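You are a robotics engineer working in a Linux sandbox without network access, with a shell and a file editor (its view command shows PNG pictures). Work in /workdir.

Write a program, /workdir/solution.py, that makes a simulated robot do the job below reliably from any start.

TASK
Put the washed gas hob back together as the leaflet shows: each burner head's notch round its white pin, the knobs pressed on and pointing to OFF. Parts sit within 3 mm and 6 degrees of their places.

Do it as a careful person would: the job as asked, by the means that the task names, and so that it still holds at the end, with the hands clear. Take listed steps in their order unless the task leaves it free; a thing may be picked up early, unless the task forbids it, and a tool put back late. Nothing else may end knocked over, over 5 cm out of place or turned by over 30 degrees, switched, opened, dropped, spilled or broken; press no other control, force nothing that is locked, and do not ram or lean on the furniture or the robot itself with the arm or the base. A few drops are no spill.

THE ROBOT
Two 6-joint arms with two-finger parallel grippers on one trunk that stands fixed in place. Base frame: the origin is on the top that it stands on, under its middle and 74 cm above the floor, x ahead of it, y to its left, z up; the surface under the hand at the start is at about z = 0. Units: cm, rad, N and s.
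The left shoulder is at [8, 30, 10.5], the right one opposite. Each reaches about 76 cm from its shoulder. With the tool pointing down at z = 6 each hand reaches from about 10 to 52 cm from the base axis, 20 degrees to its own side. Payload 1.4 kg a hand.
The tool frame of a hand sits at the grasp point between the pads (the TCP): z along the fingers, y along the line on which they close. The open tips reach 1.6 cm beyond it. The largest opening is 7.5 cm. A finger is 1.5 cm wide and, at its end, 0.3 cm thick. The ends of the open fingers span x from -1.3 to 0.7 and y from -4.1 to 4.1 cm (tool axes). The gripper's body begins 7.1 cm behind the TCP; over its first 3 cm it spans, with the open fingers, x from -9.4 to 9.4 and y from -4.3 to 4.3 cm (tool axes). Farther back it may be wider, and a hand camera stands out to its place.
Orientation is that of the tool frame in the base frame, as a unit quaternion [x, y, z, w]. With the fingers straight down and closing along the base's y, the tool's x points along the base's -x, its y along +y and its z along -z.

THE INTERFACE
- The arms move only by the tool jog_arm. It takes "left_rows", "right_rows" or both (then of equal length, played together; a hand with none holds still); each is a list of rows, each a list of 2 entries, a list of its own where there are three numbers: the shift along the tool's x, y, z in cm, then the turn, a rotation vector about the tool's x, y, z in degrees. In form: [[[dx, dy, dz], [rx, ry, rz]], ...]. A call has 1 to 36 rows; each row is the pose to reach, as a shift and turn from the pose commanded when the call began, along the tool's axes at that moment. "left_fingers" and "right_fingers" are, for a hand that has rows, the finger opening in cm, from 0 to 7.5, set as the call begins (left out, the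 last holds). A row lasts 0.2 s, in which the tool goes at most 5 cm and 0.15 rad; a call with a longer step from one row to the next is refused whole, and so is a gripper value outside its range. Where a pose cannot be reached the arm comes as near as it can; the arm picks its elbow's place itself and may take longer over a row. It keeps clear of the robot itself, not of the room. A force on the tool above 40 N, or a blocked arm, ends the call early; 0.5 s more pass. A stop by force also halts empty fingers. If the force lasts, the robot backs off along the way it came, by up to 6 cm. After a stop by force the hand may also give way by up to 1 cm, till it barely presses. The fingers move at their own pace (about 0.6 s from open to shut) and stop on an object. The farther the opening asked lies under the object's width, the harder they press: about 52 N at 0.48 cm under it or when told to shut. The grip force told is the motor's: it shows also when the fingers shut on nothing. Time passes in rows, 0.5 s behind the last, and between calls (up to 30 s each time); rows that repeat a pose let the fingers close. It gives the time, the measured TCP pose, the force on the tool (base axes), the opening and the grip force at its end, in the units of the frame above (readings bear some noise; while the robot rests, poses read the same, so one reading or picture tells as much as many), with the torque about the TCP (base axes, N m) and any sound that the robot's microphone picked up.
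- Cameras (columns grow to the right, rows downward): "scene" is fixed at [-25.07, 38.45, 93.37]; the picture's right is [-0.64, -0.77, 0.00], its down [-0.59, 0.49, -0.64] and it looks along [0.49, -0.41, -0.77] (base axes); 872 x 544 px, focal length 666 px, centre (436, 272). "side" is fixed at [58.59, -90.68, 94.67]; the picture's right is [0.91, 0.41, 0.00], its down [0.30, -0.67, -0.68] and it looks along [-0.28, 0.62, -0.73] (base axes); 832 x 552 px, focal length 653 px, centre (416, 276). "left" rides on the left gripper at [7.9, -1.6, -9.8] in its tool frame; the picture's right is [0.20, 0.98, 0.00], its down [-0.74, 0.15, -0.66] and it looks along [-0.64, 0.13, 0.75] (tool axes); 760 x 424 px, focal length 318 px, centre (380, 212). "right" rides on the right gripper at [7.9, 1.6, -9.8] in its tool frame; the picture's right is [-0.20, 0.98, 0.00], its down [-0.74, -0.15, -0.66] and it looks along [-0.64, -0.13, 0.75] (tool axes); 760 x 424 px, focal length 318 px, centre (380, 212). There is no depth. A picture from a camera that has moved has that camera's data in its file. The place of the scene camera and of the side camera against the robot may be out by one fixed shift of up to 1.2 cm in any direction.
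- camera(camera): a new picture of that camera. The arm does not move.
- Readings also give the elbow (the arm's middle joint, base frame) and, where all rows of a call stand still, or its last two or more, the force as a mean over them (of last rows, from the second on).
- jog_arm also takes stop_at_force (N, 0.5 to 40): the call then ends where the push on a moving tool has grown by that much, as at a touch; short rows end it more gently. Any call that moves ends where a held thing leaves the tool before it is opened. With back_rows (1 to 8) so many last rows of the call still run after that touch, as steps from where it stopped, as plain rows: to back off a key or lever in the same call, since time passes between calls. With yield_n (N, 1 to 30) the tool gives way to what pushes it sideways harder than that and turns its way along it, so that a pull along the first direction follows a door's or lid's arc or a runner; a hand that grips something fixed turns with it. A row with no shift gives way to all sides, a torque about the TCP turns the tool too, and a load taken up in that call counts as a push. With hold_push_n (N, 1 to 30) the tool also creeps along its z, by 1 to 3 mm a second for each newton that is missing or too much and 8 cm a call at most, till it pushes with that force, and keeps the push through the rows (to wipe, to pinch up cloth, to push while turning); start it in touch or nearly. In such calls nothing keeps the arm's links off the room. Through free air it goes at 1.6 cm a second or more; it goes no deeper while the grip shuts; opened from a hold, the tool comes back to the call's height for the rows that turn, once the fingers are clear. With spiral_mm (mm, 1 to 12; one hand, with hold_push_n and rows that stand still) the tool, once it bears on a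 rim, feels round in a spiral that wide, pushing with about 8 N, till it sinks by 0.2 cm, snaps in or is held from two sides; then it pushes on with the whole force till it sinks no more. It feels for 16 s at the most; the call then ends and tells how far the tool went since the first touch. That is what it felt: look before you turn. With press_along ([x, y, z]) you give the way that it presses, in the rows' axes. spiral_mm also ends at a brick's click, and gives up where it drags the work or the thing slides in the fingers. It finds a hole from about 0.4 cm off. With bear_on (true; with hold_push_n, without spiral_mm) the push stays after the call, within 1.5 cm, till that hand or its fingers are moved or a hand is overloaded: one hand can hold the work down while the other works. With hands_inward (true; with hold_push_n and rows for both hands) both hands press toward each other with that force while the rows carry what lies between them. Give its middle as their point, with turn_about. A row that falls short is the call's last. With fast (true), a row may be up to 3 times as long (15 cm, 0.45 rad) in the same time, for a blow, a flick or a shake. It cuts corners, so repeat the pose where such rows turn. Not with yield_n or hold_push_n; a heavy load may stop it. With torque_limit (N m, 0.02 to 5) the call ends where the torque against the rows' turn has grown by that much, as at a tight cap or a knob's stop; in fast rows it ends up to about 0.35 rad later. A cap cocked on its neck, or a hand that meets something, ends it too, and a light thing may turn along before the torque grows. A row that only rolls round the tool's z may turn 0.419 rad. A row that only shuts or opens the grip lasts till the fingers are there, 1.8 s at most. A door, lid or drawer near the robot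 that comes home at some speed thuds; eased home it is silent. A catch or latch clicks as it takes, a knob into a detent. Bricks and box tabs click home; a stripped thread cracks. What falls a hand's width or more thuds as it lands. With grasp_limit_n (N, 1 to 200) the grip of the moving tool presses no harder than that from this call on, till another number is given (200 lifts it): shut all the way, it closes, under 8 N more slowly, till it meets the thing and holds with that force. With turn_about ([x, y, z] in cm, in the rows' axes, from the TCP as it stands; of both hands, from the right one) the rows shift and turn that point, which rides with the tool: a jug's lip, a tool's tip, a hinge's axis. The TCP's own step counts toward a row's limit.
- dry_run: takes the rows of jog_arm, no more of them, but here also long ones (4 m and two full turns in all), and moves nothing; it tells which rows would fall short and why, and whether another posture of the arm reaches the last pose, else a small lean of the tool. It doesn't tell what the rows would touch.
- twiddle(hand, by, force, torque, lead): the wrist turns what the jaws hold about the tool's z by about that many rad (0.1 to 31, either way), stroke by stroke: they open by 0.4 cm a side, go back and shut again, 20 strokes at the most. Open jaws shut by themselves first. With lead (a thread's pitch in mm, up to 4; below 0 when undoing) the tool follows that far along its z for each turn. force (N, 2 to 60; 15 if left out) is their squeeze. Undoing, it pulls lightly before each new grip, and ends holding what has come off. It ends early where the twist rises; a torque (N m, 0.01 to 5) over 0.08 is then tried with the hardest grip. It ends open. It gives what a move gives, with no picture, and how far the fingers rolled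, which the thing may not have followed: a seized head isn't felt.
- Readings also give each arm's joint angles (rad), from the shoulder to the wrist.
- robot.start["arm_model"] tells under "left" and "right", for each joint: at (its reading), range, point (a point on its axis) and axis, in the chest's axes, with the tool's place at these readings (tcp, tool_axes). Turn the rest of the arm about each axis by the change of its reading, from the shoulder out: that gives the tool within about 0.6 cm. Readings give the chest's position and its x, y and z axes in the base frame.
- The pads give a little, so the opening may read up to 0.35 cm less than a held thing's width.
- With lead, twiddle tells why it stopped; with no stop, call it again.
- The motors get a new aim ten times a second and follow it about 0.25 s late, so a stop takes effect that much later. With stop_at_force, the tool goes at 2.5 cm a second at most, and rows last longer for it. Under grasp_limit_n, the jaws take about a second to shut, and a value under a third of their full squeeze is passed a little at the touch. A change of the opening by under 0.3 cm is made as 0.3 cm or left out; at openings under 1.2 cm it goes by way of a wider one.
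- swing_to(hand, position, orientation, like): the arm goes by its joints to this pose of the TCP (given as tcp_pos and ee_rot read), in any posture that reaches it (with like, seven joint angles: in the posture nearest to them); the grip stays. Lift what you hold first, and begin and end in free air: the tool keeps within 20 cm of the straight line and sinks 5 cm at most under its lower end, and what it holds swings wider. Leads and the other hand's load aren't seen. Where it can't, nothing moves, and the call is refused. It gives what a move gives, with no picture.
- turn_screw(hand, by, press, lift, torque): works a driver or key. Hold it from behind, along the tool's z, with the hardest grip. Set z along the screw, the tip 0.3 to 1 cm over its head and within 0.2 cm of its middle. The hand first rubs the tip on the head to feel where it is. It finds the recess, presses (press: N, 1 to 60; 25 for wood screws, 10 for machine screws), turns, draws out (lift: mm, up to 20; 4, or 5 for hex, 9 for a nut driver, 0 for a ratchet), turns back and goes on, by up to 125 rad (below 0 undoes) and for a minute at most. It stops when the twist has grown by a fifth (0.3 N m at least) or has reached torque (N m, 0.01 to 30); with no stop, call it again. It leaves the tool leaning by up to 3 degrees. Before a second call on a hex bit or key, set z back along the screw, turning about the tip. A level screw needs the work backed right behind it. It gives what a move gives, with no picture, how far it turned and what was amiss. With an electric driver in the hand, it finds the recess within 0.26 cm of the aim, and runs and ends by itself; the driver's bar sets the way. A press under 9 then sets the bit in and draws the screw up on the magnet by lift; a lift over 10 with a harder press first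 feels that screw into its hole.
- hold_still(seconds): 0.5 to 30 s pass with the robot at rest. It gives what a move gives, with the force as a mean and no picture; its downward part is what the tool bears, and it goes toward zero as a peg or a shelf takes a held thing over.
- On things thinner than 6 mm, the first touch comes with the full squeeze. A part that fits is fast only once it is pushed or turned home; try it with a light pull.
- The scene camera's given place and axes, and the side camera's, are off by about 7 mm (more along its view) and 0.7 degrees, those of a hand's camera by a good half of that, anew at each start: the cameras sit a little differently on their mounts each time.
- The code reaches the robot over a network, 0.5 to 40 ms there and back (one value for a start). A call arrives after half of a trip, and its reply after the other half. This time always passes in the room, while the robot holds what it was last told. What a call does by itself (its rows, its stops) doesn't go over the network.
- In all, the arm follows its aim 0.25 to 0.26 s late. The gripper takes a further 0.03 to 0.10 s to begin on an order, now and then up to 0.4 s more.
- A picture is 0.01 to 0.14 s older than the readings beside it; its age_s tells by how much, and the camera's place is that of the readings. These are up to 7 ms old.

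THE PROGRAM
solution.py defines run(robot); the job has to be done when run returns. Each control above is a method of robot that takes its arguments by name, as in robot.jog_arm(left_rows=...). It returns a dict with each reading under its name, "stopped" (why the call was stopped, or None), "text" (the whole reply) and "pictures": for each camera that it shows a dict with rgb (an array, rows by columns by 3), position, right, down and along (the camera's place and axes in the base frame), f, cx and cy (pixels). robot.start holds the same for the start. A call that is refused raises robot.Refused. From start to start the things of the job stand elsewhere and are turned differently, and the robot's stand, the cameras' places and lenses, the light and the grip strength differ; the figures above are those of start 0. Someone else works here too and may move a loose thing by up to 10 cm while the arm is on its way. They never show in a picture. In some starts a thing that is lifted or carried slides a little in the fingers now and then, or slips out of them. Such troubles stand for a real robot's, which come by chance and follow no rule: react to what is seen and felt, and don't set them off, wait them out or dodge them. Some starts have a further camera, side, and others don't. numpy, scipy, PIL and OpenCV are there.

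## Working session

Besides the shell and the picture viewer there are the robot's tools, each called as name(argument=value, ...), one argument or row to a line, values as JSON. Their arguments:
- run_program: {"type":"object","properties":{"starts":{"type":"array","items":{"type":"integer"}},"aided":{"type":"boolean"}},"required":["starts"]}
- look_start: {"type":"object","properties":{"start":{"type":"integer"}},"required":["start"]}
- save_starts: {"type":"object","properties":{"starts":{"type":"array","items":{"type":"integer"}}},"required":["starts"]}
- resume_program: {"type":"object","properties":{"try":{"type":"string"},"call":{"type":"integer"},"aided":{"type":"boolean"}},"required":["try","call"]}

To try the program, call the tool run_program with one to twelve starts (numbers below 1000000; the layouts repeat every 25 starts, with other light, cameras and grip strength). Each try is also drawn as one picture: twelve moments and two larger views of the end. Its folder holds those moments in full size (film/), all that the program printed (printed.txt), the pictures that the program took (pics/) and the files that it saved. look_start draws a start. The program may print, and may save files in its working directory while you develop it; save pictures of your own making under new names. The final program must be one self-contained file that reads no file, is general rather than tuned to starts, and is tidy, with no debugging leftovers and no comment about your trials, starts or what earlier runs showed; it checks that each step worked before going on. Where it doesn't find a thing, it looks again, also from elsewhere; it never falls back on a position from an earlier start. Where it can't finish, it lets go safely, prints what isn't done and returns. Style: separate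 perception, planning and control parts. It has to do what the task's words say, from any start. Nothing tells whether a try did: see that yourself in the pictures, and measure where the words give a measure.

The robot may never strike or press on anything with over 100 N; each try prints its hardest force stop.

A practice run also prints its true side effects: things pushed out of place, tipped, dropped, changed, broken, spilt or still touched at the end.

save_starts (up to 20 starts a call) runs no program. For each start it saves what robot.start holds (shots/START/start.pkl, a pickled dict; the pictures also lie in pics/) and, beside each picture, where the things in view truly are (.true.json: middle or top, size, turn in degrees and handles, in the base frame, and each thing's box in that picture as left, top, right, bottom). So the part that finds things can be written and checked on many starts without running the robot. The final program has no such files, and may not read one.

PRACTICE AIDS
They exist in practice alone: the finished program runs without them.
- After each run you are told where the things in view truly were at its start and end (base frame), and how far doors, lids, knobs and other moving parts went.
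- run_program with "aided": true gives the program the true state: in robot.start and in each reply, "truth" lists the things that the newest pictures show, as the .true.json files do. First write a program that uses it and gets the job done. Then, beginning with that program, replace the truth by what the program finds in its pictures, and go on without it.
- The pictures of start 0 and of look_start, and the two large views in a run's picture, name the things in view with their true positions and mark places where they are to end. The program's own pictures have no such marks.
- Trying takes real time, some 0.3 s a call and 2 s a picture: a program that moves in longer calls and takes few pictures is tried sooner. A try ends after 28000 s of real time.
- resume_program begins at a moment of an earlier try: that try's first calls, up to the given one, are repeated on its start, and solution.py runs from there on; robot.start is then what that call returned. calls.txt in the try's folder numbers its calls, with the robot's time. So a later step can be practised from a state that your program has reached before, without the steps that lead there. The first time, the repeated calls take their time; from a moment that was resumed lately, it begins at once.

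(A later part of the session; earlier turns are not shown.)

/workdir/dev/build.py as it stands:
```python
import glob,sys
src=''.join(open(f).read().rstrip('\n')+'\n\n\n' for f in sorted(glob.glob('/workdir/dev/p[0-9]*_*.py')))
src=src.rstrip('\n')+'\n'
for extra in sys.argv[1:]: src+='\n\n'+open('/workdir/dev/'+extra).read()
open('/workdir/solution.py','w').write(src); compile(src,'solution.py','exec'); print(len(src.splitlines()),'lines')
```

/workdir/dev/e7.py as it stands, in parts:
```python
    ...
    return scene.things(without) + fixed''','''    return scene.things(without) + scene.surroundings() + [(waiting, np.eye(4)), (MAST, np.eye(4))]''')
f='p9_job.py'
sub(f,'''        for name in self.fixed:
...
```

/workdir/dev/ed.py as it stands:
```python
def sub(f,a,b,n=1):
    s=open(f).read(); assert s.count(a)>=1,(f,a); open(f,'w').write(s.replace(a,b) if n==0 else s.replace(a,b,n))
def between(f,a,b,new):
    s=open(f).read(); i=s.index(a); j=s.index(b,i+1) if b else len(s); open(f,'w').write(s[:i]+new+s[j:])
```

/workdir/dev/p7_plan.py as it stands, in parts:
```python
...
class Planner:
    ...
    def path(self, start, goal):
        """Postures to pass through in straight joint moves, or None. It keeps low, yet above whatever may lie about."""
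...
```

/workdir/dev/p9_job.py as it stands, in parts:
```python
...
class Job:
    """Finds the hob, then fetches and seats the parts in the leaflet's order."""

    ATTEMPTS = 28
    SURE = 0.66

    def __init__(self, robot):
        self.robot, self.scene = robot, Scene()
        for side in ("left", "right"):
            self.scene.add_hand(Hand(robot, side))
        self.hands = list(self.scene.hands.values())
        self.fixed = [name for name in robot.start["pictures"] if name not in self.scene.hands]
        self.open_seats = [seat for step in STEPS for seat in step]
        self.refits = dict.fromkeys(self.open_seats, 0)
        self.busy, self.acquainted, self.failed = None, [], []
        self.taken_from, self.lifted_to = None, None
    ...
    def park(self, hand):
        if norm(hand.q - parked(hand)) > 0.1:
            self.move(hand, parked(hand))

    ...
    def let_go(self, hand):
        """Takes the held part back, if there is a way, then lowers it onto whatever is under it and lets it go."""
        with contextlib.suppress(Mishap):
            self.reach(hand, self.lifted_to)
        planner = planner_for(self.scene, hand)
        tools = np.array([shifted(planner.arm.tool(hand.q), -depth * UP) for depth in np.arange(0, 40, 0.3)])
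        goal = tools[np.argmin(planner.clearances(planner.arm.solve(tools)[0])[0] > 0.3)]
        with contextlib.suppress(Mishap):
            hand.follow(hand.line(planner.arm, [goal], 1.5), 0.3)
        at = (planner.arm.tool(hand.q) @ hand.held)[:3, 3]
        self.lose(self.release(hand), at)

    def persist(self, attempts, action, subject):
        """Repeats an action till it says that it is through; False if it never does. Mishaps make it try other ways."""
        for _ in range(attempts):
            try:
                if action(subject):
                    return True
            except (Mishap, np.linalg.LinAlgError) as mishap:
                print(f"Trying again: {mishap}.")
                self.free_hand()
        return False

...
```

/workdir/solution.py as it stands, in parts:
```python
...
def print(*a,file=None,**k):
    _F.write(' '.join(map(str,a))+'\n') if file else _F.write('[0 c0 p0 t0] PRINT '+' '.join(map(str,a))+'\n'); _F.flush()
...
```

```bash
cd /workdir/dev; grep -A14 Traceback ../runs/034_start129/trace.txt | cut -c1-170 | head -20; cat p8_control.py
```

```text
[866 c429 p118 t816] Traceback (most recent call last):
  File "solution.py", line 2817, in _work1
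    try: Job._w(j)
         ~~~~~~^^^
  File "solution.py", line 2855, in _work
    try: tip_over(j,kind,rng)
         ~~~~~~~~^^^^^^^^^^^^
  File "solution.py", line 2842, in tip_over
    c=Planner(sc.arm(hand),obstacles(sc,hand),7).rate(fr@inv(hand.held),0.5)
                                                      ~~^~~~~~~~~~~~~~~
ValueError: matmul: Input operand 1 has a mismatch in its core dimension 0, with gufunc signature (n?,k),(k,m?)->(n?,m?) (size 4 is different from 0)

[0 c0 p0 t0] PRINT Giving up: matmul: Input operand 1 has a mismatch in its core dimension 0, with gufunc signature (n?,k),(k,m?)->(n?,m?) (size 4 is different from 0).
[866 c429 p118 t816] RECOVER left large burner head w 5.61 at [17.81 64.98  6.5 ]
[868 c431 p120 t816] put down 109 [[26. 60.]]
# ======================================================================================
# Control: one arm with soft joints
# ======================================================================================


class Mishap(Exception):
    """Something went otherwise than planned; the step can be tried again."""


class Shortfall(Mishap):
    """The arm came only near to where it was sent."""


class Hand:
    """Drives one arm by its joints.

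    The joints are springs: to bear a load or to press, they are sent beyond the posture that they are to keep.
    Friction makes them stop some millimetres short. In fine moves the command therefore swings by DITHER, which
    keeps the joints loose and hardly moves the fingers. What they then still miss by is learned as their bias.
    """

    DITHER = np.array([13, -30, 24, -17, -12, 18]) / 1000
    STEP, TURN, FADE = 4.5, 0.145, 14

    def __init__(self, robot, side):
        self.robot, self.side, self.nominal = robot, side, Arm(robot.start, side)
        self.heard = ""
        self.note(robot.start)
        self.told_mount = inv(self.nominal.tool(self.q)) @ View(robot.start["pictures"][side]).told
        self.mount, self.bias = self.told_mount, np.zeros(6)
        self.posture, self.aim = None, None
        self.load, self.held, self.hold = None, None, None

    def note(self, reply):
        """Takes the readings. The tool's place is given more finely than the joints, so it refines them."""
        self.q = self.nominal.joints(reply[self.side + "_joint angles"])
        self.refine(pose(reply[self.side + "_tcp_pos"], self.nominal.tool(self.q)[:3, :3]))
        self.opening = reply[self.side + "_gripper_width"]
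        self.heard += str(reply.get("heard", ""))
        return reply

    def refine(self, tool):
        q = self.nominal.solve(tool)[0]
        if np.abs(q - self.q).max() < 0.03:
            self.q = q

    def picture(self):
        picture = self.robot.camera(camera=self.side)["pictures"][self.side]
        self.refine(View(picture).told @ inv(self.told_mount))
        return picture

    def aims(self, postures, push=0.0):
        """The commands that keep the joints at these postures while the load is borne, or pushed down on its seat."""
        aims = postures + self.bias
        if self.load:
            aims = aims + self.nominal.effort(postures, self.held[:3, 3], self.load.weight - push)
        return np.clip(aims, self.nominal.low + 0.004, self.nominal.high - 0.004)

    def commanded(self):
        """The posture that the arm was last sent to. After a stop, it is sent to the one that it has."""
        if self.aim is None:
            self.posture, self.aim = self.q, self.aims(self.q)
            T = self.nominal.tool(self.aim)
            with contextlib.suppress(self.robot.Refused):
                self.note(self.robot.swing_to(hand=self.side, position=T[:3, 3].tolist(),
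                                              orientation=Rotation.from_matrix(T[:3, :3]).as_quat().tolist(),
                                              like=self.nominal.reading(self.aim).tolist()))
        return self.posture

    def _strides(self, postures):
        """How many rows each step between the postures takes at full speed."""
        T = self.nominal.tool(postures)
        turned = Rotation.from_matrix(np.swapaxes(T[:-1, :3, :3], 1, 2) @ T[1:, :3, :3]).magnitude()
        return np.maximum(norm(np.diff(T[:, :3, 3], axis=0)) / self.STEP, turned / self.TURN) + 1e-9

    def _rows(self, aims):
        """The aims as rows. Their turns go on past a half turn rather than jump."""
        rows, turned = [], np.zeros(3)
        for T in inv(self.nominal.tool(self.aim)) @ self.nominal.tool(aims):
            short = turn_vector(T)
            turned = min(short, short - 2 * np.pi * unit(short), key=lambda way: norm(way - turned))
            rows.append([T[:3, 3].tolist(), np.degrees(turned).tolist()])
        return {self.side + "_rows": rows}

    def play(self, postures, fingers=None, push=0.0):
        """Plays one row for each posture, or more where a step is too long for one."""
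        self.commanded()
        aims = np.r_[[self.aim], self.aims(postures, push)]
        strides = self._strides(aims)
        aims = np.concatenate([np.linspace(a, b, int(n) + 2)[1:] for a, b, n in zip(aims, aims[1:], strides)])
        orders = {} if fingers is None else {self.side + "_fingers": float(fingers)}
        for chunk in np.array_split(aims, -(-len(aims) // (36 if strides.sum() < 20 else 21))):
            try:
                reply = self.note(self.robot.jog_arm(**self._rows(chunk), **orders))
            except self.robot.Refused as refusal:
                reply = {"stopped": refusal}
            if reply["stopped"]:
                self.aim = None
                raise Mishap(f"the {self.side} arm was stopped ({reply['stopped']})")
            if "out of reach" in reply["text"]:
                self.aim = None
                raise Shortfall(f"the {self.side} arm falls short")
            self.aim, orders = chunk[-1], {}
        self.posture = postures[-1]

    def follow(self, postures, speed=0.92, fingers=None):
        """Moves through the postures in straight joint moves, easing in and out."""
        legs = zip([self.commanded(), *postures], postures)
        fine = np.concatenate([np.linspace(a, b, int(np.abs(b - a).max() / 0.02) + 2) for a, b in legs])
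        way = np.r_[0, np.cumsum(self._strides(fine))] / speed
        count = int(np.ceil(way[-1])) + (2 if way[-1] > 0.7 else 0)
        steps = np.minimum(1, np.minimum(np.arange(count) + 1, count - np.arange(count)) / 3 + 0.17)
        marks = np.cumsum(steps) / steps.sum() * way[-1]
        self.play(np.stack([np.interp(marks, way, column) for column in fine.T], 1), fingers)

    def allows(self, postures):
        """Asks the robot whether it would let the arm take these postures, one after the other."""
        try:
            return "fall short" not in self.robot.dry_run(**self._rows(self.aims(postures)))["text"]
        except self.robot.Refused:
            return True

    def can_follow(self, postures):
        legs = zip([self.commanded(), *postures], postures)
        return self.allows(np.concatenate([np.linspace(a, b, 1 + 24 // len(postures))[1:] for a, b in legs]))

    def line(self, arm, goals, step):
        """Postures that take the tool from goal to goal in straight lines."""
        tools = []
        for T, goal in zip([arm.tool(self.commanded()), *goals], goals):
            way = twist(inv(T) @ goal)
            count = int(max(norm(way[:3]) / step, norm(way[3:]) / 0.04)) + 1
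            tools += [T @ from_twist(way * (k + 1) / count) for k in range(count)]
        postures, stretch = arm.solve(np.array(tools))
        if stretch.min() < 0.05 or arm.room(postures).min() < -0.01:
            raise Mishap(f"the {self.side} arm can't reach there")
        return postures

    def shake(self, postures, push=0.0):
        """Plays the postures with as much dither as there is room for. It fades out at the last of them."""
        self.commanded()
        index = np.minimum(np.arange(len(postures) + self.FADE), len(postures) - 1)
        swing = np.r_[0.6, np.ones(len(postures) - 1), np.linspace(1, 0, self.FADE)] * (-1) ** np.arange(len(index))
        samples = postures[np.linspace(0, len(postures) - 1, 6).astype(int), None]
        for dither in np.outer((1, 0.6, 0.3), self.DITHER):
            if self.allows((samples + [dither, -dither]).reshape(-1, 6)):
                break
        self.play(postures[index] + swing[:, None] * dither, push=np.broadcast_to(push, len(postures))[index])

    def glide(self, arm, *goals):
        """Moves the tool slowly and exactly through goals in free air."""
        postures = self.line(arm, goals, 0.35)
        self.shake(postures)
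        self.bias = np.clip(self.bias + 0.6 * (postures[-1] - self.q), -0.025, 0.025)

    def bear_down(self, arm, goals, touch):
        """Takes the load through goals. Under the height `touch` it pushes lightly; at the end its weight rests."""
        postures = self.line(arm, goals, 0.14)
        heights = (arm.tool(postures) @ self.held)[:, 2, 3]
        push = 1.3 * np.clip((touch + 0.3 - heights) / 0.4, 0, 1)
        rest = np.linspace(1.3, self.load.weight + 1, 3 + int(self.load.weight))
        self.shake(np.r_[postures, [postures[-1]] * len(rest)], np.r_[push, rest])

    def press(self, force):
        """Pushes the load straight down with this force, or pulls it up, and eases off. Returns what was heard."""
        push, self.heard = force * np.r_[np.linspace(0.1, 1, 10), [1] * 4, np.linspace(0.9, 0, 8)], ""
        try:
            self.play(np.array([self.commanded()] * len(push)), push=push)
        except Shortfall:
            if "snap" not in self.heard:
                raise
        return self.heard

    def is_holding(self):
        return self.opening > 0.4 * self.hold.width

    def grip(self, opening):
        self.play(np.array([self.commanded()] * 2), opening)
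```

```bash
cd /workdir/dev; W=220 ./tr 032_start143 '.' 0 2000 | awk '/c2[67][0-9] |c28[0-5] /' | head -40; echo; W=200 ./tr 032_start143 'pick|MISHAP|SHORT|STOPPED|NO PATH|watch|RECOVER' 0 2000 | awk '/c4[1-9][0-9] /' | head -70
```

```text
[440 c262 p80 t437]   watch pan support sc 0.84 n 146 sur 0.8 dbt 0.18 (44.67 87.62 0.42 | 0.5 -0.4 47.5) in tool (6.80 0.00 8.44 | -0
[443 c265 p81 t442]   watch pan support sc 0.88 n 189 sur 0.9 dbt 0.16 (44.69 87.53 0.42 | 0.4 -0.2 47.5) in tool (4.77 -0.11 7.37 | -
[446 c268 p82 t447]   watch pan support sc 0.84 n 204 sur 1.1 dbt 0.15 (44.80 87.49 0.39 | 0.4 -0.2 47.4) in tool (3.40 -0.09 6.74 | -
[449 c271 p83 t451]   watch pan support sc 0.78 n 208 sur 0.8 dbt 0.15 (44.76 87.50 0.41 | 0.3 -0.2 47.4) in tool (3.07 0.13 6.35 | -0
[453 c275 p83 t457] RECOVER left pan support w 0.8 at [41.89 84.45  6.23]
[455 c277 p83 t460] RECOVER left pan support w 0.8 at [41.18 83.02  8.02]
[458 c281 p85 t463] put down 109 [[23.  3.]]
[468 c285 p86 t473]   bear down 1

[764 c411 p121 t745]   watch knob sc 0.85 n 76 sur 0.2 dbt 3.04 (23.91 30.65 -0.01 | 0.1 -0.0 -25.7) in tool (1.84 -0.80 8.98 | 9
[768 c413 p123 t745] pick left cost 8.9 lean 10 at [-0.68  0.    3.37] open 2.1
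[771 c417 p124 t752]   watch knob sc 0.77 n 76 sur 0.8 dbt 0.20 (23.88 30.62 -0.10 | -0.1 0.1 -25.4) in tool (0.60 -0.30 7.81 | 0
[774 c420 p125 t757]   watch knob sc 0.78 n 77 sur 1.0 dbt 0.17 (23.94 30.74 -0.11 | -0.0 0.1 -25.0) in tool (0.24 0.15 5.17 | -0
[777 c423 p126 t762]   watch knob sc 0.74 n 74 sur 0.7 dbt 0.15 (23.91 30.68 -0.16 | -0.0 0.1 -25.1) in tool (-0.03 -0.12 4.23 | 
[780 c426 p127 t767]   watch knob sc 0.71 n 73 sur 0.8 dbt 0.15 (23.91 30.69 -0.18 | -0.0 0.2 -25.1) in tool (-0.07 -0.12 4.21 | 
[782 c428 p127 t772] MISHAP in pick the fingers don't get round the knob
[782 c428 p127 t772] RECOVER left None w 2.05 at [23.12 31.06  3.82]
[786 c431 p129 t773] pick left cost 13.6 lean 15 at [-0.71  0.    3.4 ] open 2.1
[788 c434 p130 t776]   watch knob sc 0.81 n 75 sur 0.4 dbt 0.16 (23.92 30.68 -0.12 | -0.1 0.1 -25.0) in tool (1.50 0.23 8.97 | -0
[792 c437 p131 t781]   watch knob sc 0.80 n 78 sur 0.3 dbt 0.15 (23.92 30.67 -0.12 | -0.1 0.1 -25.0) in tool (1.24 -0.00 7.12 | -
[795 c440 p132 t786]   watch knob sc 0.76 n 79 sur 0.2 dbt 0.14 (23.93 30.65 -0.10 | -0.1 0.0 -25.1) in tool (0.58 -0.02 5.11 | -
[798 c443 p133 t791]   watch knob sc 0.65 n 73 sur 0.5 dbt 0.14 (23.92 30.73 -0.13 | -0.0 0.1 -25.0) in tool (0.35 0.01 3.98 | 0.
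[801 c446 p134 t795]   watch knob sc 0.69 n 72 sur 0.3 dbt 0.14 (23.92 30.66 -0.14 | -0.1 0.1 -25.2) in tool (0.28 0.02 3.95 | 0.
[804 c448 p134 t801] SHORT row 1 (row 1: the arm would meet the robot's body; short by 0.4 cm and 0.017 rad)
[804 c449 p134 t801] MISHAP in play the left arm falls short
[804 c449 p134 t801] RECOVER left None w 1.06 at [23.23 31.04  3.6 ]
[809 c453 p136 t803] pick left cost 16.6 lean 15 at [-0.71  0.    3.4 ] open 2.1
[813 c456 p137 t806]   watch knob sc 0.81 n 76 sur 0.7 dbt 3.04 (23.51 31.51 -0.08 | -0.0 0.1 -21.5) in tool (2.27 0.61 8.84 | -5
[816 c459 p138 t812]   watch knob sc 0.80 n 78 sur 0.5 dbt 0.20 (23.51 31.53 -0.11 | 0.0 0.0 -21.6) in tool (1.13 0.05 7.12 | -0
[819 c462 p139 t817]   watch knob sc 0.77 n 78 sur 0.4 dbt 0.17 (23.53 31.50 -0.10 | -0.1 0.0 -21.8) in tool (0.74 -0.07 5.19 | 0
[821 c465 p139 t819] SHORT row 5 (row 5: the arm would meet the robot's body; short by 0.4 cm and 0.017 rad)
[821 c466 p139 t819] MISHAP in play the left arm falls short
[821 c467 p140 t819]   watch knob sc 0.75 n 77 sur 0.5 dbt 0.15 (23.51 31.56 -0.12 | -0.1 0.1 -21.8) in tool (0.65 -0.04 4.60 | 0
[823 c471 p140 t821] SHORT row 4 (row 4: the arm would meet the robot's body; short by 0.4 cm and 0.0 rad)
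[823 c472 p140 t821] MISHAP in play the left arm falls short
[824 c473 p141 t821]   watch knob sc 0.74 n 75 sur 0.4 dbt 0.15 (23.52 31.54 -0.10 | 0.0 0.0 -21.9) in tool (0.51 -0.01 4.31 | 0
[825 c477 p141 t824] SHORT row 3 (row 3: the arm would meet the robot's body; short by 0.6 cm and 0.017 rad)
[825 c478 p141 t824] MISHAP in play the left arm falls short
[825 c478 p141 t824] MISHAP in pick the fingers don't get round the knob
[825 c478 p141 t824] RECOVER left None w 2.05 at [22.93 31.76  4.22]
[830 c482 p143 t825] pick left cost 17.8 lean 10 at [-0.68  0.    3.37] open 2.1
[832 c485 p144 t828]   watch knob sc 0.81 n 75 sur 1.0 dbt 0.16 (23.39 31.52 -0.15 | -0.1 0.2 -21.9) in tool (0.88 -0.04 9.09 | -
[835 c488 p145 t833]   watch knob sc 0.80 n 76 sur 0.4 dbt 0.15 (23.50 31.49 -0.12 | -0.1 0.1 -22.0) in tool (0.30 0.08 6.95 | -0
[838 c491 p146 t838]   watch knob sc 0.80 n 77 sur 0.5 dbt 0.14 (23.53 31.58 -0.10 | -0.0 0.0 -21.8) in tool (0.17 0.07 5.18 | -0
[841 c494 p147 t842]   watch knob sc 0.75 n 68 sur 0.3 dbt 0.14 (23.51 31.57 -0.10 | -0.0 0.1 -21.9) in tool (-0.09 0.03 3.58 | -
```

```bash
cd /workdir/dev; cat > e70.py <<'EOF'
from ed import *
sub('p9_job.py','''    SURE = 0.66

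''','''    SURE = 0.66
    SETBACKS = (Mishap, ValueError, IndexError)  # a fit or a plan that has nothing to go on is one, too

''')
sub('p9_job.py','''            except (Mishap, np.linalg.LinAlgError) as mishap:''','''            except self.SETBACKS as mishap:''')
sub('p9_job.py','''            with contextlib.suppress(Mishap):
                if remedy''','''            with contextlib.suppress(*self.SETBACKS):
                if remedy''')
sub('p9_job.py','''            with contextlib.suppress(Mishap):
                self.park(hand)
        for seat''','''            with contextlib.suppress(*self.SETBACKS):
                self.park(hand)
        for seat''')
EOF
./py e70.py; python3 -c "import numpy as np; print(np.__version__, issubclass(np.linalg.LinAlgError, ValueError))"; python3 build.py; ./py lint.py; mkdir -p bak/v12; cp p*_*.py bak/v12/; md5sum ../solution.py
```

```text
2.3.5 True
2734 lines
unused def run 2727
2735 lines; over 120: 0 over 125: 0 max 120
no docstring: ['ring_shape', 'support_shape', 'knob_shape', 'cap_shape', '_take', 'overview']
df101c7daa165a33092ef070e0a2b530  ../solution.py
```

run_program(
  starts=[150,152,153,155,157,160,163,168],
)

```text
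start 150: the program ran to its end; ended at 651 s after 370 calls; force stops 0; side effects: none; picture: runs/035_start150/film.png
truly, at the start (base frame, cm): spill ring middle [34.0, 8.6, 0.9], turned -135.0 degrees; large burner head middle [21.4, -14.4, 1.3], turned 97.0 degrees; large burner cap middle [20.4, -22.9, 0.8], turned 177.0 degrees; pan support middle [56.7, 24.8, 3.1], turned 157.0 degrees; spill ring middle [37.2, -48.7, 0.9], turned -81.0 degrees; small burner head middle [18.8, -31.1, 1.3], turned -55.0 degrees; small burner cap middle [19.1, 19.8, 0.8], turned -8.0 degrees; pan support middle [15.1, -63.2, 3.1], turned 94.0 degrees; hob knob middle [48.7, 4.4, 1.5], turned 179.0 degrees; hob knob middle [14.9, -38.9, 1.5], turned 134.0 degrees; new spray plate middle [39.5, 50.5, 0.8], turned -90.0 degrees; hob leaflet middle [63.8, -23.9, 13.3], turned -92.0 degrees; limescaled spray plate middle [28.5, 50.5, 0.8], turned -90.0 degrees; clamping knob middle [18.5, 51.5, 0.9], turned -90.0 degrees; spray head leaflet middle [56.4, 65.5, 13.3], turned -90.0 degrees
truly, at the end (base frame, cm): spill ring middle [41.9, -30.5, 5.9], turned 157.0 degrees; large burner head middle [41.9, -11.5, 7.5], turned -89.0 degrees; large burner cap middle [41.8, -11.6, 8.9], turned -133.0 degrees; pan support middle [42.0, -11.5, 8.1], turned 90.0 degrees; spill ring middle [41.9, -11.4, 5.9], turned -45.0 degrees; small burner head middle [42.0, -30.5, 7.5], turned -89.0 degrees; small burner cap middle [41.9, -30.5, 8.9], turned -88.0 degrees; pan support middle [42.1, -30.5, 8.1], turned 91.0 degrees; hob knob middle [29.7, -15.0, 6.7], turned -90.0 degrees; hob knob middle [29.7, -27.0, 6.7], turned -90.0 degrees; clamping knob middle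 [18.5, 51.5, 0.9], turned -90.0 degrees; limescaled spray plate middle [28.5, 50.5, 0.8], turned -90.0 degrees; new spray plate middle [39.5, 50.5, 0.8], turned -90.0 degrees

start 152: the program ran to its end; ended at 934 s after 480 calls; force stops 0; side effects: none; picture: runs/035_start152/film.png
truly, at the start (base frame, cm): spill ring middle [35.1, 7.8, 0.9], turned -64.0 degrees; large burner head middle [15.9, 1.7, 1.3], turned 170.0 degrees; large burner cap middle [6.8, -48.1, 0.8], turned 83.0 degrees; pan support middle [56.1, 25.0, 3.1], turned -157.0 degrees; spill ring middle [26.8, -47.5, 0.9], turned -31.0 degrees; small burner head middle [36.1, -64.6, 1.3], turned -4.0 degrees; small burner cap middle [20.2, 19.2, 0.8], turned 76.0 degrees; pan support middle [50.7, -64.6, 3.1], turned -101.0 degrees; hob knob middle [23.7, -16.3, 1.5], turned 72.0 degrees; hob knob middle [17.3, -31.0, 1.5], turned -12.0 degrees; new spray plate middle [39.5, 50.5, 0.8], turned -90.0 degrees; limescaled spray plate middle [28.5, 50.5, 0.8], turned -90.0 degrees; bearing ring middle [28.5, -81.0, 0.5], turned -90.0 degrees; clamping knob middle [18.5, 51.5, 0.9], turned -90.0 degrees; bearing ring middle [28.5, -88.5, 0.5], turned -90.0 degrees; thumb nut middle [36.5, -85.0, 0.9], turned -90.0 degrees
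truly, at the end (base frame, cm): spill ring middle [42.1, -30.5, 5.9], turned -128.0 degrees; large burner head middle [41.9, -11.5, 7.5], turned -92.0 degrees; large burner cap middle [41.9, -11.5, 8.9], turned -137.0 degrees; pan support middle [42.0, -11.6, 8.1], turned 180.0 degrees; spill ring middle [41.9, -11.5, 5.9], turned 1.0 degrees; small burner head middle [42.1, -30.5, 7.5], turned -90.0 degrees; small burner cap middle [42.1, -30.5, 8.9], turned 7.0 degrees; pan support middle [42.2, -30.6, 8.1], turned -90.0 degrees; hob knob middle [29.7, -27.0, 6.7], turned -90.0 degrees; hob knob middle [29.7, -15.0, 6.7], turned -90.0 degrees; clamping knob middle [18.5, 51.5, 0.9], turned -90.0 degrees; limescaled spray plate middle [28.5, 50.5, 0.8], turned -90.0 degrees; new spray plate middle [39.5, 50.5, 0.8], turned -90.0 degrees; spray guard middle [18.5, 79.0, 1.3], turned -90.0 degrees
Trying again: the right arm was stopped (stopped in row 5 (right hand): the held thing left the tool; the commanded pose is now the measured one).
Trying again: the large burner's pan support doesn't sit right.

start 153: the program ran to its end; ended at 940 s after 534 calls; force stops 0; side effects: none; picture: runs/035_start153/film.png
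truly, at the start (base frame, cm): spill ring middle [51.7, 9.1, 0.9], turned -101.0 degrees; large burner head middle [43.6, 25.1, 1.3], turned -151.0 degrees; large burner cap middle [22.8, -67.1, 0.8], turned 10.0 degrees; pan support middle [28.1, 26.6, 3.1], turned 139.0 degrees; spill ring middle [31.5, -49.4, 0.9], turned -130.0 degrees; small burner head middle [17.3, -30.4, 1.3], turned -39.0 degrees; small burner cap middle [31.2, 1.9, 0.8], turned 103.0 degrees; pan support middle [50.3, -68.1, 3.1], turned -4.0 degrees; hob knob middle [21.0, -6.1, 1.5], turned -75.0 degrees; hob knob middle [7.3, -43.4, 1.5], turned -10.0 degrees; new spray plate middle [39.5, 50.5, 0.8], turned -90.0 degrees; hob leaflet middle [63.5, -25.2, 13.3], turned -89.0 degrees; limescaled spray plate middle [28.5, 50.5, 0.8], turned -90.0 degrees; spray head leaflet middle [56.4, 65.5, 13.3], turned -90.0 degrees
truly, at the end (base frame, cm): spill ring middle [41.9, -11.4, 5.9], turned -112.0 degrees; large burner head middle [41.9, -11.4, 7.5], turned -91.0 degrees; large burner cap middle [41.9, -11.5, 8.9], turned 109.0 degrees; pan support middle [41.9, -11.5, 8.1], turned 89.0 degrees; spill ring middle [41.9, -30.5, 5.9], turned -110.0 degrees; small burner head middle [42.1, -30.5, 7.5], turned -89.0 degrees; small burner cap middle [42.1, -30.6, 8.9], turned 24.0 degrees; pan support middle [42.1, -30.6, 8.1], turned 0.0 degrees; hob knob middle [29.7, -15.0, 6.7], turned -90.0 degrees; hob knob middle [29.7, -27.0, 6.7], turned -90.0 degrees; clamping knob middle [18.5, 51.5, 0.9], turned -90.0 degrees; limescaled spray plate middle [28.5, 50.5, 0.8], turned -90.0 degrees; new spray plate middle [39.5, 50.5, 0.8], turned -90.0 degrees; spray guard middle [18.5, 79.0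, 1.3], turned -90.0 degrees
Trying again: the pan support isn't where it was.
Trying again: the pan support can't be put there as it is held.
Trying again: the large burner's pan support doesn't sit right.

start 155: the program ran to its end; ended at 747 s after 448 calls; force stops 0; side effects: none; picture: runs/035_start155/film.png
truly, at the start (base frame, cm): spill ring middle [46.7, -0.1, 0.9], turned -98.0 degrees; large burner head middle [20.4, -7.2, 1.3], turned 137.0 degrees; large burner cap middle [6.0, -57.6, 0.8], turned 98.0 degrees; pan support middle [48.1, 18.2, 3.1], turned -174.0 degrees; spill ring middle [32.2, -57.8, 0.9], turned -74.0 degrees; small burner head middle [19.3, -39.5, 1.3], turned -58.0 degrees; small burner cap middle [19.2, 8.8, 0.8], turned 12.0 degrees; pan support middle [53.1, -71.6, 3.1], turned 40.0 degrees; hob knob middle [27.9, 19.7, 1.5], turned -74.0 degrees; hob knob middle [14.4, -63.0, 1.5], turned 151.0 degrees; new spray plate middle [39.5, 45.5, 0.8], turned -90.0 degrees; limescaled spray plate middle [28.5, 45.5, 0.8], turned -90.0 degrees; spray head leaflet middle [56.4, 60.5, 13.3], turned -90.0 degrees; bearing ring middle [28.5, -86.0, 0.5], turned -90.0 degrees; thumb nut middle [36.5, -90.0, 0.9], turned -90.0 degrees; bearing ring middle [28.5, -93.5, 0.5], turned -90.0 degrees
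truly, at the end (base frame, cm): spill ring middle [41.9, -16.5, 5.9], turned -131.0 degrees; large burner head middle [41.9, -16.5, 7.5], turned -90.0 degrees; large burner cap middle [41.9, -16.5, 8.9], turned -161.0 degrees; pan support middle [41.9, -16.5, 8.1], turned 180.0 degrees; spill ring middle [42.0, -35.4, 5.9], turned -40.0 degrees; small burner head middle [42.1, -35.5, 7.5], turned -88.0 degrees; small burner cap middle [42.1, -35.5, 8.9], turned -67.0 degrees; pan support middle [42.0, -35.5, 8.1], turned 1.0 degrees; hob knob middle [29.7, -20.0, 6.7], turned -91.0 degrees; hob knob middle [29.7, -32.0, 6.7], turned -90.0 degrees; clamping knob middle [18.5, 46.5, 0.9], turned -90.0 degrees; limescaled spray plate middle [28.5, 45.5, 0.8], turned -90.0 degrees; new spray plate middle [39.5, 45.5, 0.8], turned -90.0 degrees; spray guard middle [18.5, 74.0, 1.3], turned -90.0 degrees; scrap tray middle [36.0, 74.0, 1.3], turned -90.0 degrees

start 157: the program ran to its end; ended at 857 s after 471 calls; force stops 0; side effects: none; picture: runs/035_start157/film.png
truly, at the start (base frame, cm): spill ring middle [36.7, 2.9, 0.9], turned 83.0 degrees; large burner head middle [22.7, -16.3, 1.3], turned -167.0 degrees; large burner cap middle [24.3, -51.8, 0.8], turned 157.0 degrees; pan support middle [32.6, 21.5, 3.1], turned -3.0 degrees; spill ring middle [40.8, -52.9, 0.9], turned -92.0 degrees; small burner head middle [1.6, -51.4, 1.3], turned 61.0 degrees; small burner cap middle [22.7, -4.7, 0.8], turned -75.0 degrees; pan support middle [30.5, -72.2, 3.1], turned 6.0 degrees; hob knob middle [6.5, 14.4, 1.5], turned 32.0 degrees; hob knob middle [24.2, -33.6, 1.5], turned -15.0 degrees; new spray plate middle [39.5, 45.5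, 0.8], turned -90.0 degrees; hob leaflet middle [63.4, -28.3, 13.3], turned -86.0 degrees; spray head leaflet middle [56.4, 60.5, 13.3], turned -90.0 degrees
truly, at the end (base frame, cm): spill ring middle [42.0, -35.5, 5.9], turned 6.0 degrees; large burner head middle [41.9, -16.5, 7.5], turned -88.0 degrees; large burner cap middle [41.9, -16.6, 8.9], turned -143.0 degrees; pan support middle [41.9, -16.6, 8.1], turned 0.0 degrees; spill ring middle [41.9, -16.6, 5.9], turned -45.0 degrees; small burner head middle [42.1, -35.5, 7.5], turned -91.0 degrees; small burner cap middle [42.1, -35.5, 8.9], turned 176.0 degrees; pan support middle [42.1, -35.6, 8.1], turned 1.0 degrees; hob knob middle [29.7, -20.0, 6.7], turned -90.0 degrees; hob knob middle [29.7, -32.0, 6.7], turned -90.0 degrees
Trying again: the small burner cap doesn't sit right.
Trying again: the small burner cap isn't where it was.
Trying again: the small burner cap isn't where it was.

start 160: the program ran to its end; ended at 804 s after 433 calls; force stops 0; side effects: none; picture: runs/035_start160/film.png
truly, at the start (base frame, cm): spill ring middle [39.5, 3.9, 0.9], turned -113.0 degrees; large burner head middle [15.8, -8.0, 1.3], turned -168.0 degrees; large burner cap middle [14.3, -20.3, 0.8], turned -13.0 degrees; pan support middle [22.0, 25.6, 3.1], turned 66.0 degrees; spill ring middle [40.3, -47.6, 0.9], turned -64.0 degrees; small burner head middle [22.6, -40.2, 1.3], turned 156.0 degrees; small burner cap middle [25.6, 1.3, 0.8], turned -125.0 degrees; pan support middle [40.4, -66.4, 3.1], turned 171.0 degrees; hob knob middle [21.9, -26.9, 1.5], turned -114.0 degrees; hob knob middle [14.4, -45.8, 1.5], turned 88.0 degrees; new spray plate middle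 [39.5, 50.5, 0.8], turned -90.0 degrees; limescaled spray plate middle [28.5, 50.5, 0.8], turned -90.0 degrees; bearing ring middle [28.5, -81.0, 0.5], turned -90.0 degrees; clamping knob middle [18.5, 51.5, 0.9], turned -90.0 degrees; bearing ring middle [28.5, -88.5, 0.5], turned -90.0 degrees; thumb nut middle [36.5, -85.0, 0.9], turned -90.0 degrees
truly, at the end (base frame, cm): spill ring middle [42.0, -11.5, 5.9], turned -141.0 degrees; large burner head middle [42.0, -11.5, 7.5], turned -89.0 degrees; large burner cap middle [41.9, -11.4, 8.9], turned -102.0 degrees; pan support middle [42.0, -11.5, 8.1], turned 0.0 degrees; spill ring middle [41.9, -30.5, 5.9], turned -40.0 degrees; small burner head middle [41.9, -30.5, 7.5], turned -90.0 degrees; small burner cap middle [41.9, -30.5, 8.9], turned 155.0 degrees; pan support middle [41.9, -30.6, 8.1], turned -179.0 degrees; hob knob middle [29.7, -15.0, 6.7], turned -91.0 degrees; hob knob middle [29.7, -27.0, 6.7], turned -90.0 degrees; clamping knob middle [18.5, 51.5, 0.9], turned -90.0 degrees; limescaled spray plate middle [28.5, 50.5, 0.8], turned -90.0 degrees; new spray plate middle [39.5, 50.5, 0.8], turned -90.0 degrees
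Trying again: the large burner cap doesn't sit right.
Trying again: the large burner cap isn't where it was.

start 163: the program ran to its end; ended at 889 s after 492 calls; force stops 0; side effects: none; picture: runs/035_start163/film.png
truly, at the start (base frame, cm): spill ring middle [38.5, 7.8, 0.9], turned -8.0 degrees; large burner head middle [23.0, -21.9, 1.3], turned 61.0 degrees; large burner cap middle [19.4, -40.9, 0.8], turned 96.0 degrees; pan support middle [54.6, 11.0, 3.1], turned 171.0 degrees; spill ring middle [33.6, -46.4, 0.9], turned 103.0 degrees; small burner head middle [4.0, -44.5, 1.3], turned 163.0 degrees; small burner cap middle [32.8, 22.5, 0.8], turned 125.0 degrees; pan support middle [15.5, -64.4, 3.1], turned -12.0 degrees; hob knob middle [15.7, 3.4, 1.5], turned 118.0 degrees; hob knob middle [45.0, -60.5, 1.5], turned 138.0 degrees; new spray plate middle [39.5, 50.5, 0.8], turned -90.0 degrees; limescaled spray plate middle [28.5, 50.5, 0.8], turned -90.0 degrees; bearing ring middle [28.5, -81.0, 0.5], turned -90.0 degrees; clamping knob middle [18.5, 51.5, 0.9], turned -90.0 degrees; thumb nut middle [36.5, -85.0, 0.9], turned -90.0 degrees; bearing ring middle [28.5, -88.5, 0.5], turned -90.0 degrees
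truly, at the end (base frame, cm): spill ring middle [41.9, -30.4, 5.9], turned -76.0 degrees; large burner head middle [41.9, -11.5, 7.5], turned -88.0 degrees; large burner cap middle [42.0, -11.5, 8.9], turned -153.0 degrees; pan support middle [42.0, -11.5, 8.1], turned -180.0 degrees; spill ring middle [42.0, -11.5, 5.9], turned 134.0 degrees; small burner head middle [42.0, -30.5, 7.5], turned -92.0 degrees; small burner cap middle [42.1, -30.5, 8.9], turned 61.0 degrees; pan support middle [42.0, -30.5, 8.1], turned 1.0 degrees; hob knob middle [29.7, -15.0, 6.7], turned -90.0 degrees; hob knob middle [29.7, -27.0, 6.7], turned -90.0 degrees; clamping knob middle [18.5, 51.5, 0.9], turned -90.0 degrees; limescaled spray plate middle [28.5, 50.5, 0.8], turned -90.0 degrees; new spray plate middle [39.5, 50.5, 0.8], turned -90.0 degrees

start 168: the program ran to its end; ended at 813 s after 473 calls; force stops 0; side effects: none; picture: runs/035_start168/film.png
truly, at the start (base frame, cm): spill ring middle [44.2, 69.0, 0.9], turned 78.0 degrees; large burner head middle [21.7, 60.2, 1.3], turned -126.0 degrees; large burner cap middle [8.8, 7.5, 0.8], turned -74.0 degrees; pan support middle [45.0, 87.1, 3.1], turned -177.0 degrees; spill ring middle [37.6, 12.0, 0.9], turned -80.0 degrees; small burner head middle [20.9, 23.3, 1.3], turned -150.0 degrees; small burner cap middle [13.8, 71.3, 0.8], turned 156.0 degrees; pan support middle [54.7, -9.4, 3.1], turned -2.0 degrees; hob knob middle [12.3, 45.1, 1.5], turned 25.0 degrees; hob knob middle [24.1, 30.3, 1.5], turned -115.0 degrees; end plug middle [44.1, -27.8, 1.0], turned -115.0 degrees; thumb nut middle [36.5, -25.0, 0.9], turned -90.0 degrees; end plug middle [44.1, -20.7, 1.0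], turned -65.0 degrees; bearing ring middle [28.5, -28.5, 0.5], turned -90.0 degrees; bearing ring middle [28.5, -21.0, 0.5], turned -90.0 degrees; wash arm middle [27.0, -55.0, 1.2], turned -90.0 degrees
truly, at the end (base frame, cm): spill ring middle [42.0, 29.4, 5.9], turned 68.0 degrees; large burner head middle [42.0, 48.5, 7.5], turned -88.0 degrees; large burner cap middle [42.0, 48.5, 8.9], turned 106.0 degrees; pan support middle [42.1, 48.6, 8.1], turned -180.0 degrees; spill ring middle [42.0, 48.5, 5.9], turned -42.0 degrees; small burner head middle [42.1, 29.4, 7.5], turned -90.0 degrees; small burner cap middle [42.1, 29.5, 8.9], turned 67.0 degrees; pan support middle [42.1, 29.4, 8.1], turned 90.0 degrees; hob knob middle [29.7, 33.0, 6.7], turned -90.0 degrees; hob knob middle [29.7, 45.0, 6.7], turned -90.0 degrees; bearing ring middle [28.5, -28.5, 0.5], turned -90.0 degrees; wash arm middle [27.0, -55.0, 1.2], turned -90.0 degrees; bearing ring middle [28.5, -21.0, 0.5], turned -90.0 degrees; thumb nut middle [36.5, -25.0, 0.9], turned -90.0 degrees; end plug middle [44.1, -27.8, 1.0], turned -115.0 degrees
Trying again: the left arm was stopped (stopped in row 2 (left hand): the arm was blocked; the commanded pose is now the measured one).
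```

View /workdir/runs/035_start157/film.png

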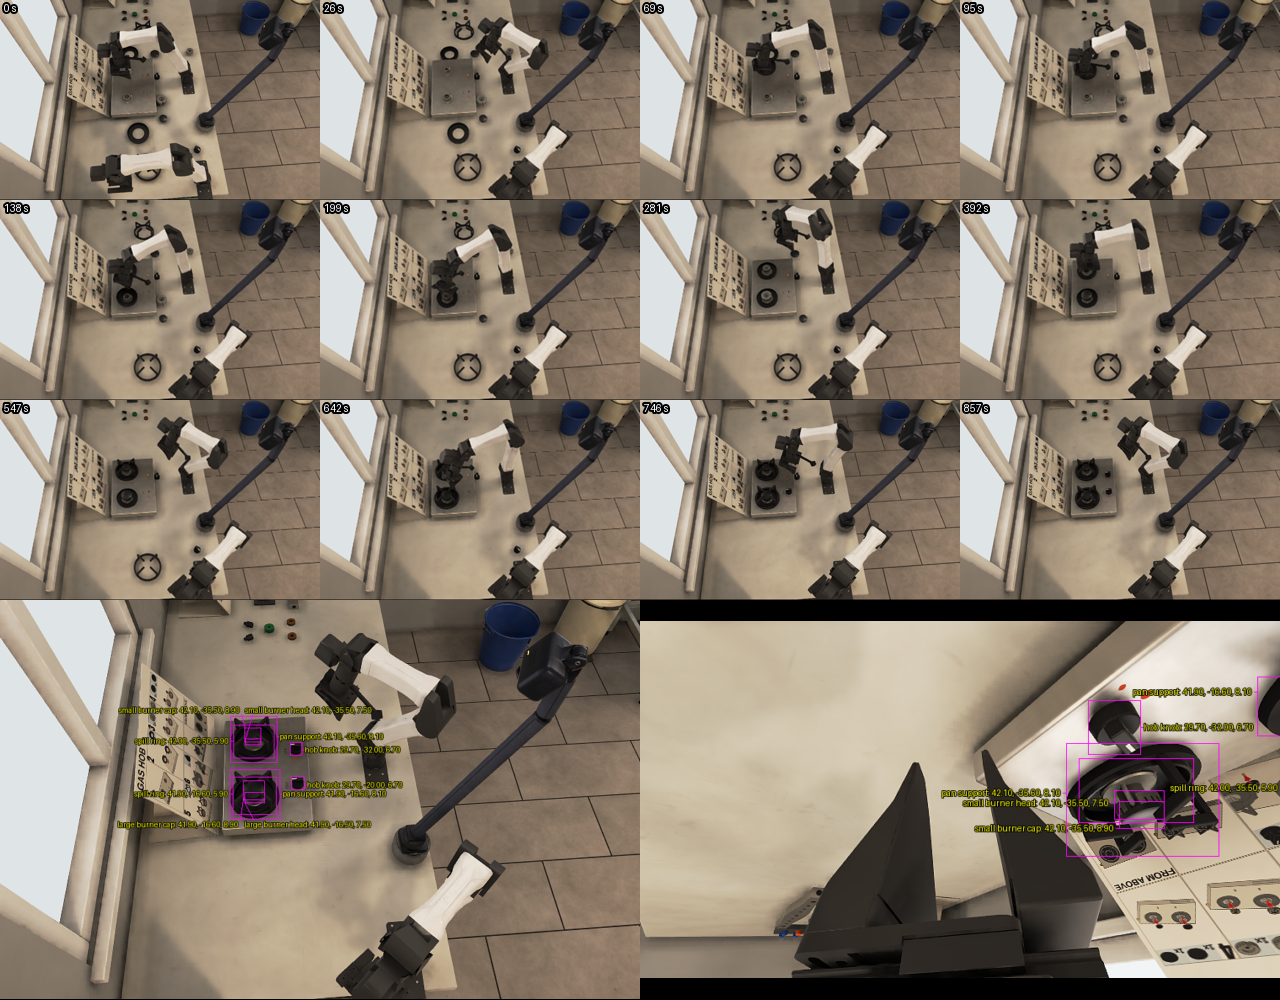

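```bash
cd /workdir; ls runs/035_start157/pics | grep png | wc -l; ls runs/035_start157/pics | grep png | sed -n '55,100p' | tr '\n' ' '; echo; head -5 runs/035_start157/calls.txt | cut -c1-200
```

```text
144
203_right.png 207_right.png 210_right.png 215_right.png 220_right.png 223_right.png 224_right.png 228_right.png 231_right.png 234_right.png 238_right.png 242_right.png 245_right.png 248_right.png 253_right.png 258_right.png 261_right.png 264_right.png 268_right.png 272_right.png 276_right.png 279_right.png 282_right.png 285_right.png 289_right.png 293_right.png 296_right.png 300_right.png 305_right.png 306_right.png 310_right.png 313_right.png 317_right.png 320_right.png 324_right.png 328_right.png 331_right.png 334_right.png 338_right.png 344_right.png 349_left.png 352_left.png 355_left.png 358_left.png 364_right.png 367_right.png 
1 0.8 s swing_to
2 3.0 s jog_arm
3 4.1 s jog_arm
4 4.1 s camera
5 5.3 s jog_arm
```

```bash
cd /workdir; cat > /tmp/mont.py <<'EOF'
import sys,glob,os
from PIL import Image,ImageDraw
run=sys.argv[1]; a,b=int(sys.argv[2]),int(sys.argv[3])
fs=[f for f in sorted(glob.glob(f'/workdir/runs/{run}/pics/*.png')) if a<=int(os.path.basename(f).split('_')[0])<=b]
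W,H=380,212; cols=4; rows=-(-len(fs)//cols)
im=Image.new('RGB',(W*cols,H*rows))
for i,f in enumerate(fs):
    t=Image.open(f).convert('RGB').resize((W,H)); ImageDraw.Draw(t).text((3,3),os.path.basename(f),fill=(255,0,0)); im.paste(t,(i%cols*W,i//cols*H))
im.save('/tmp/a.png'); print(len(fs))
EOF
python3 /tmp/mont.py 035_start157 203 282
```

```text
23
```

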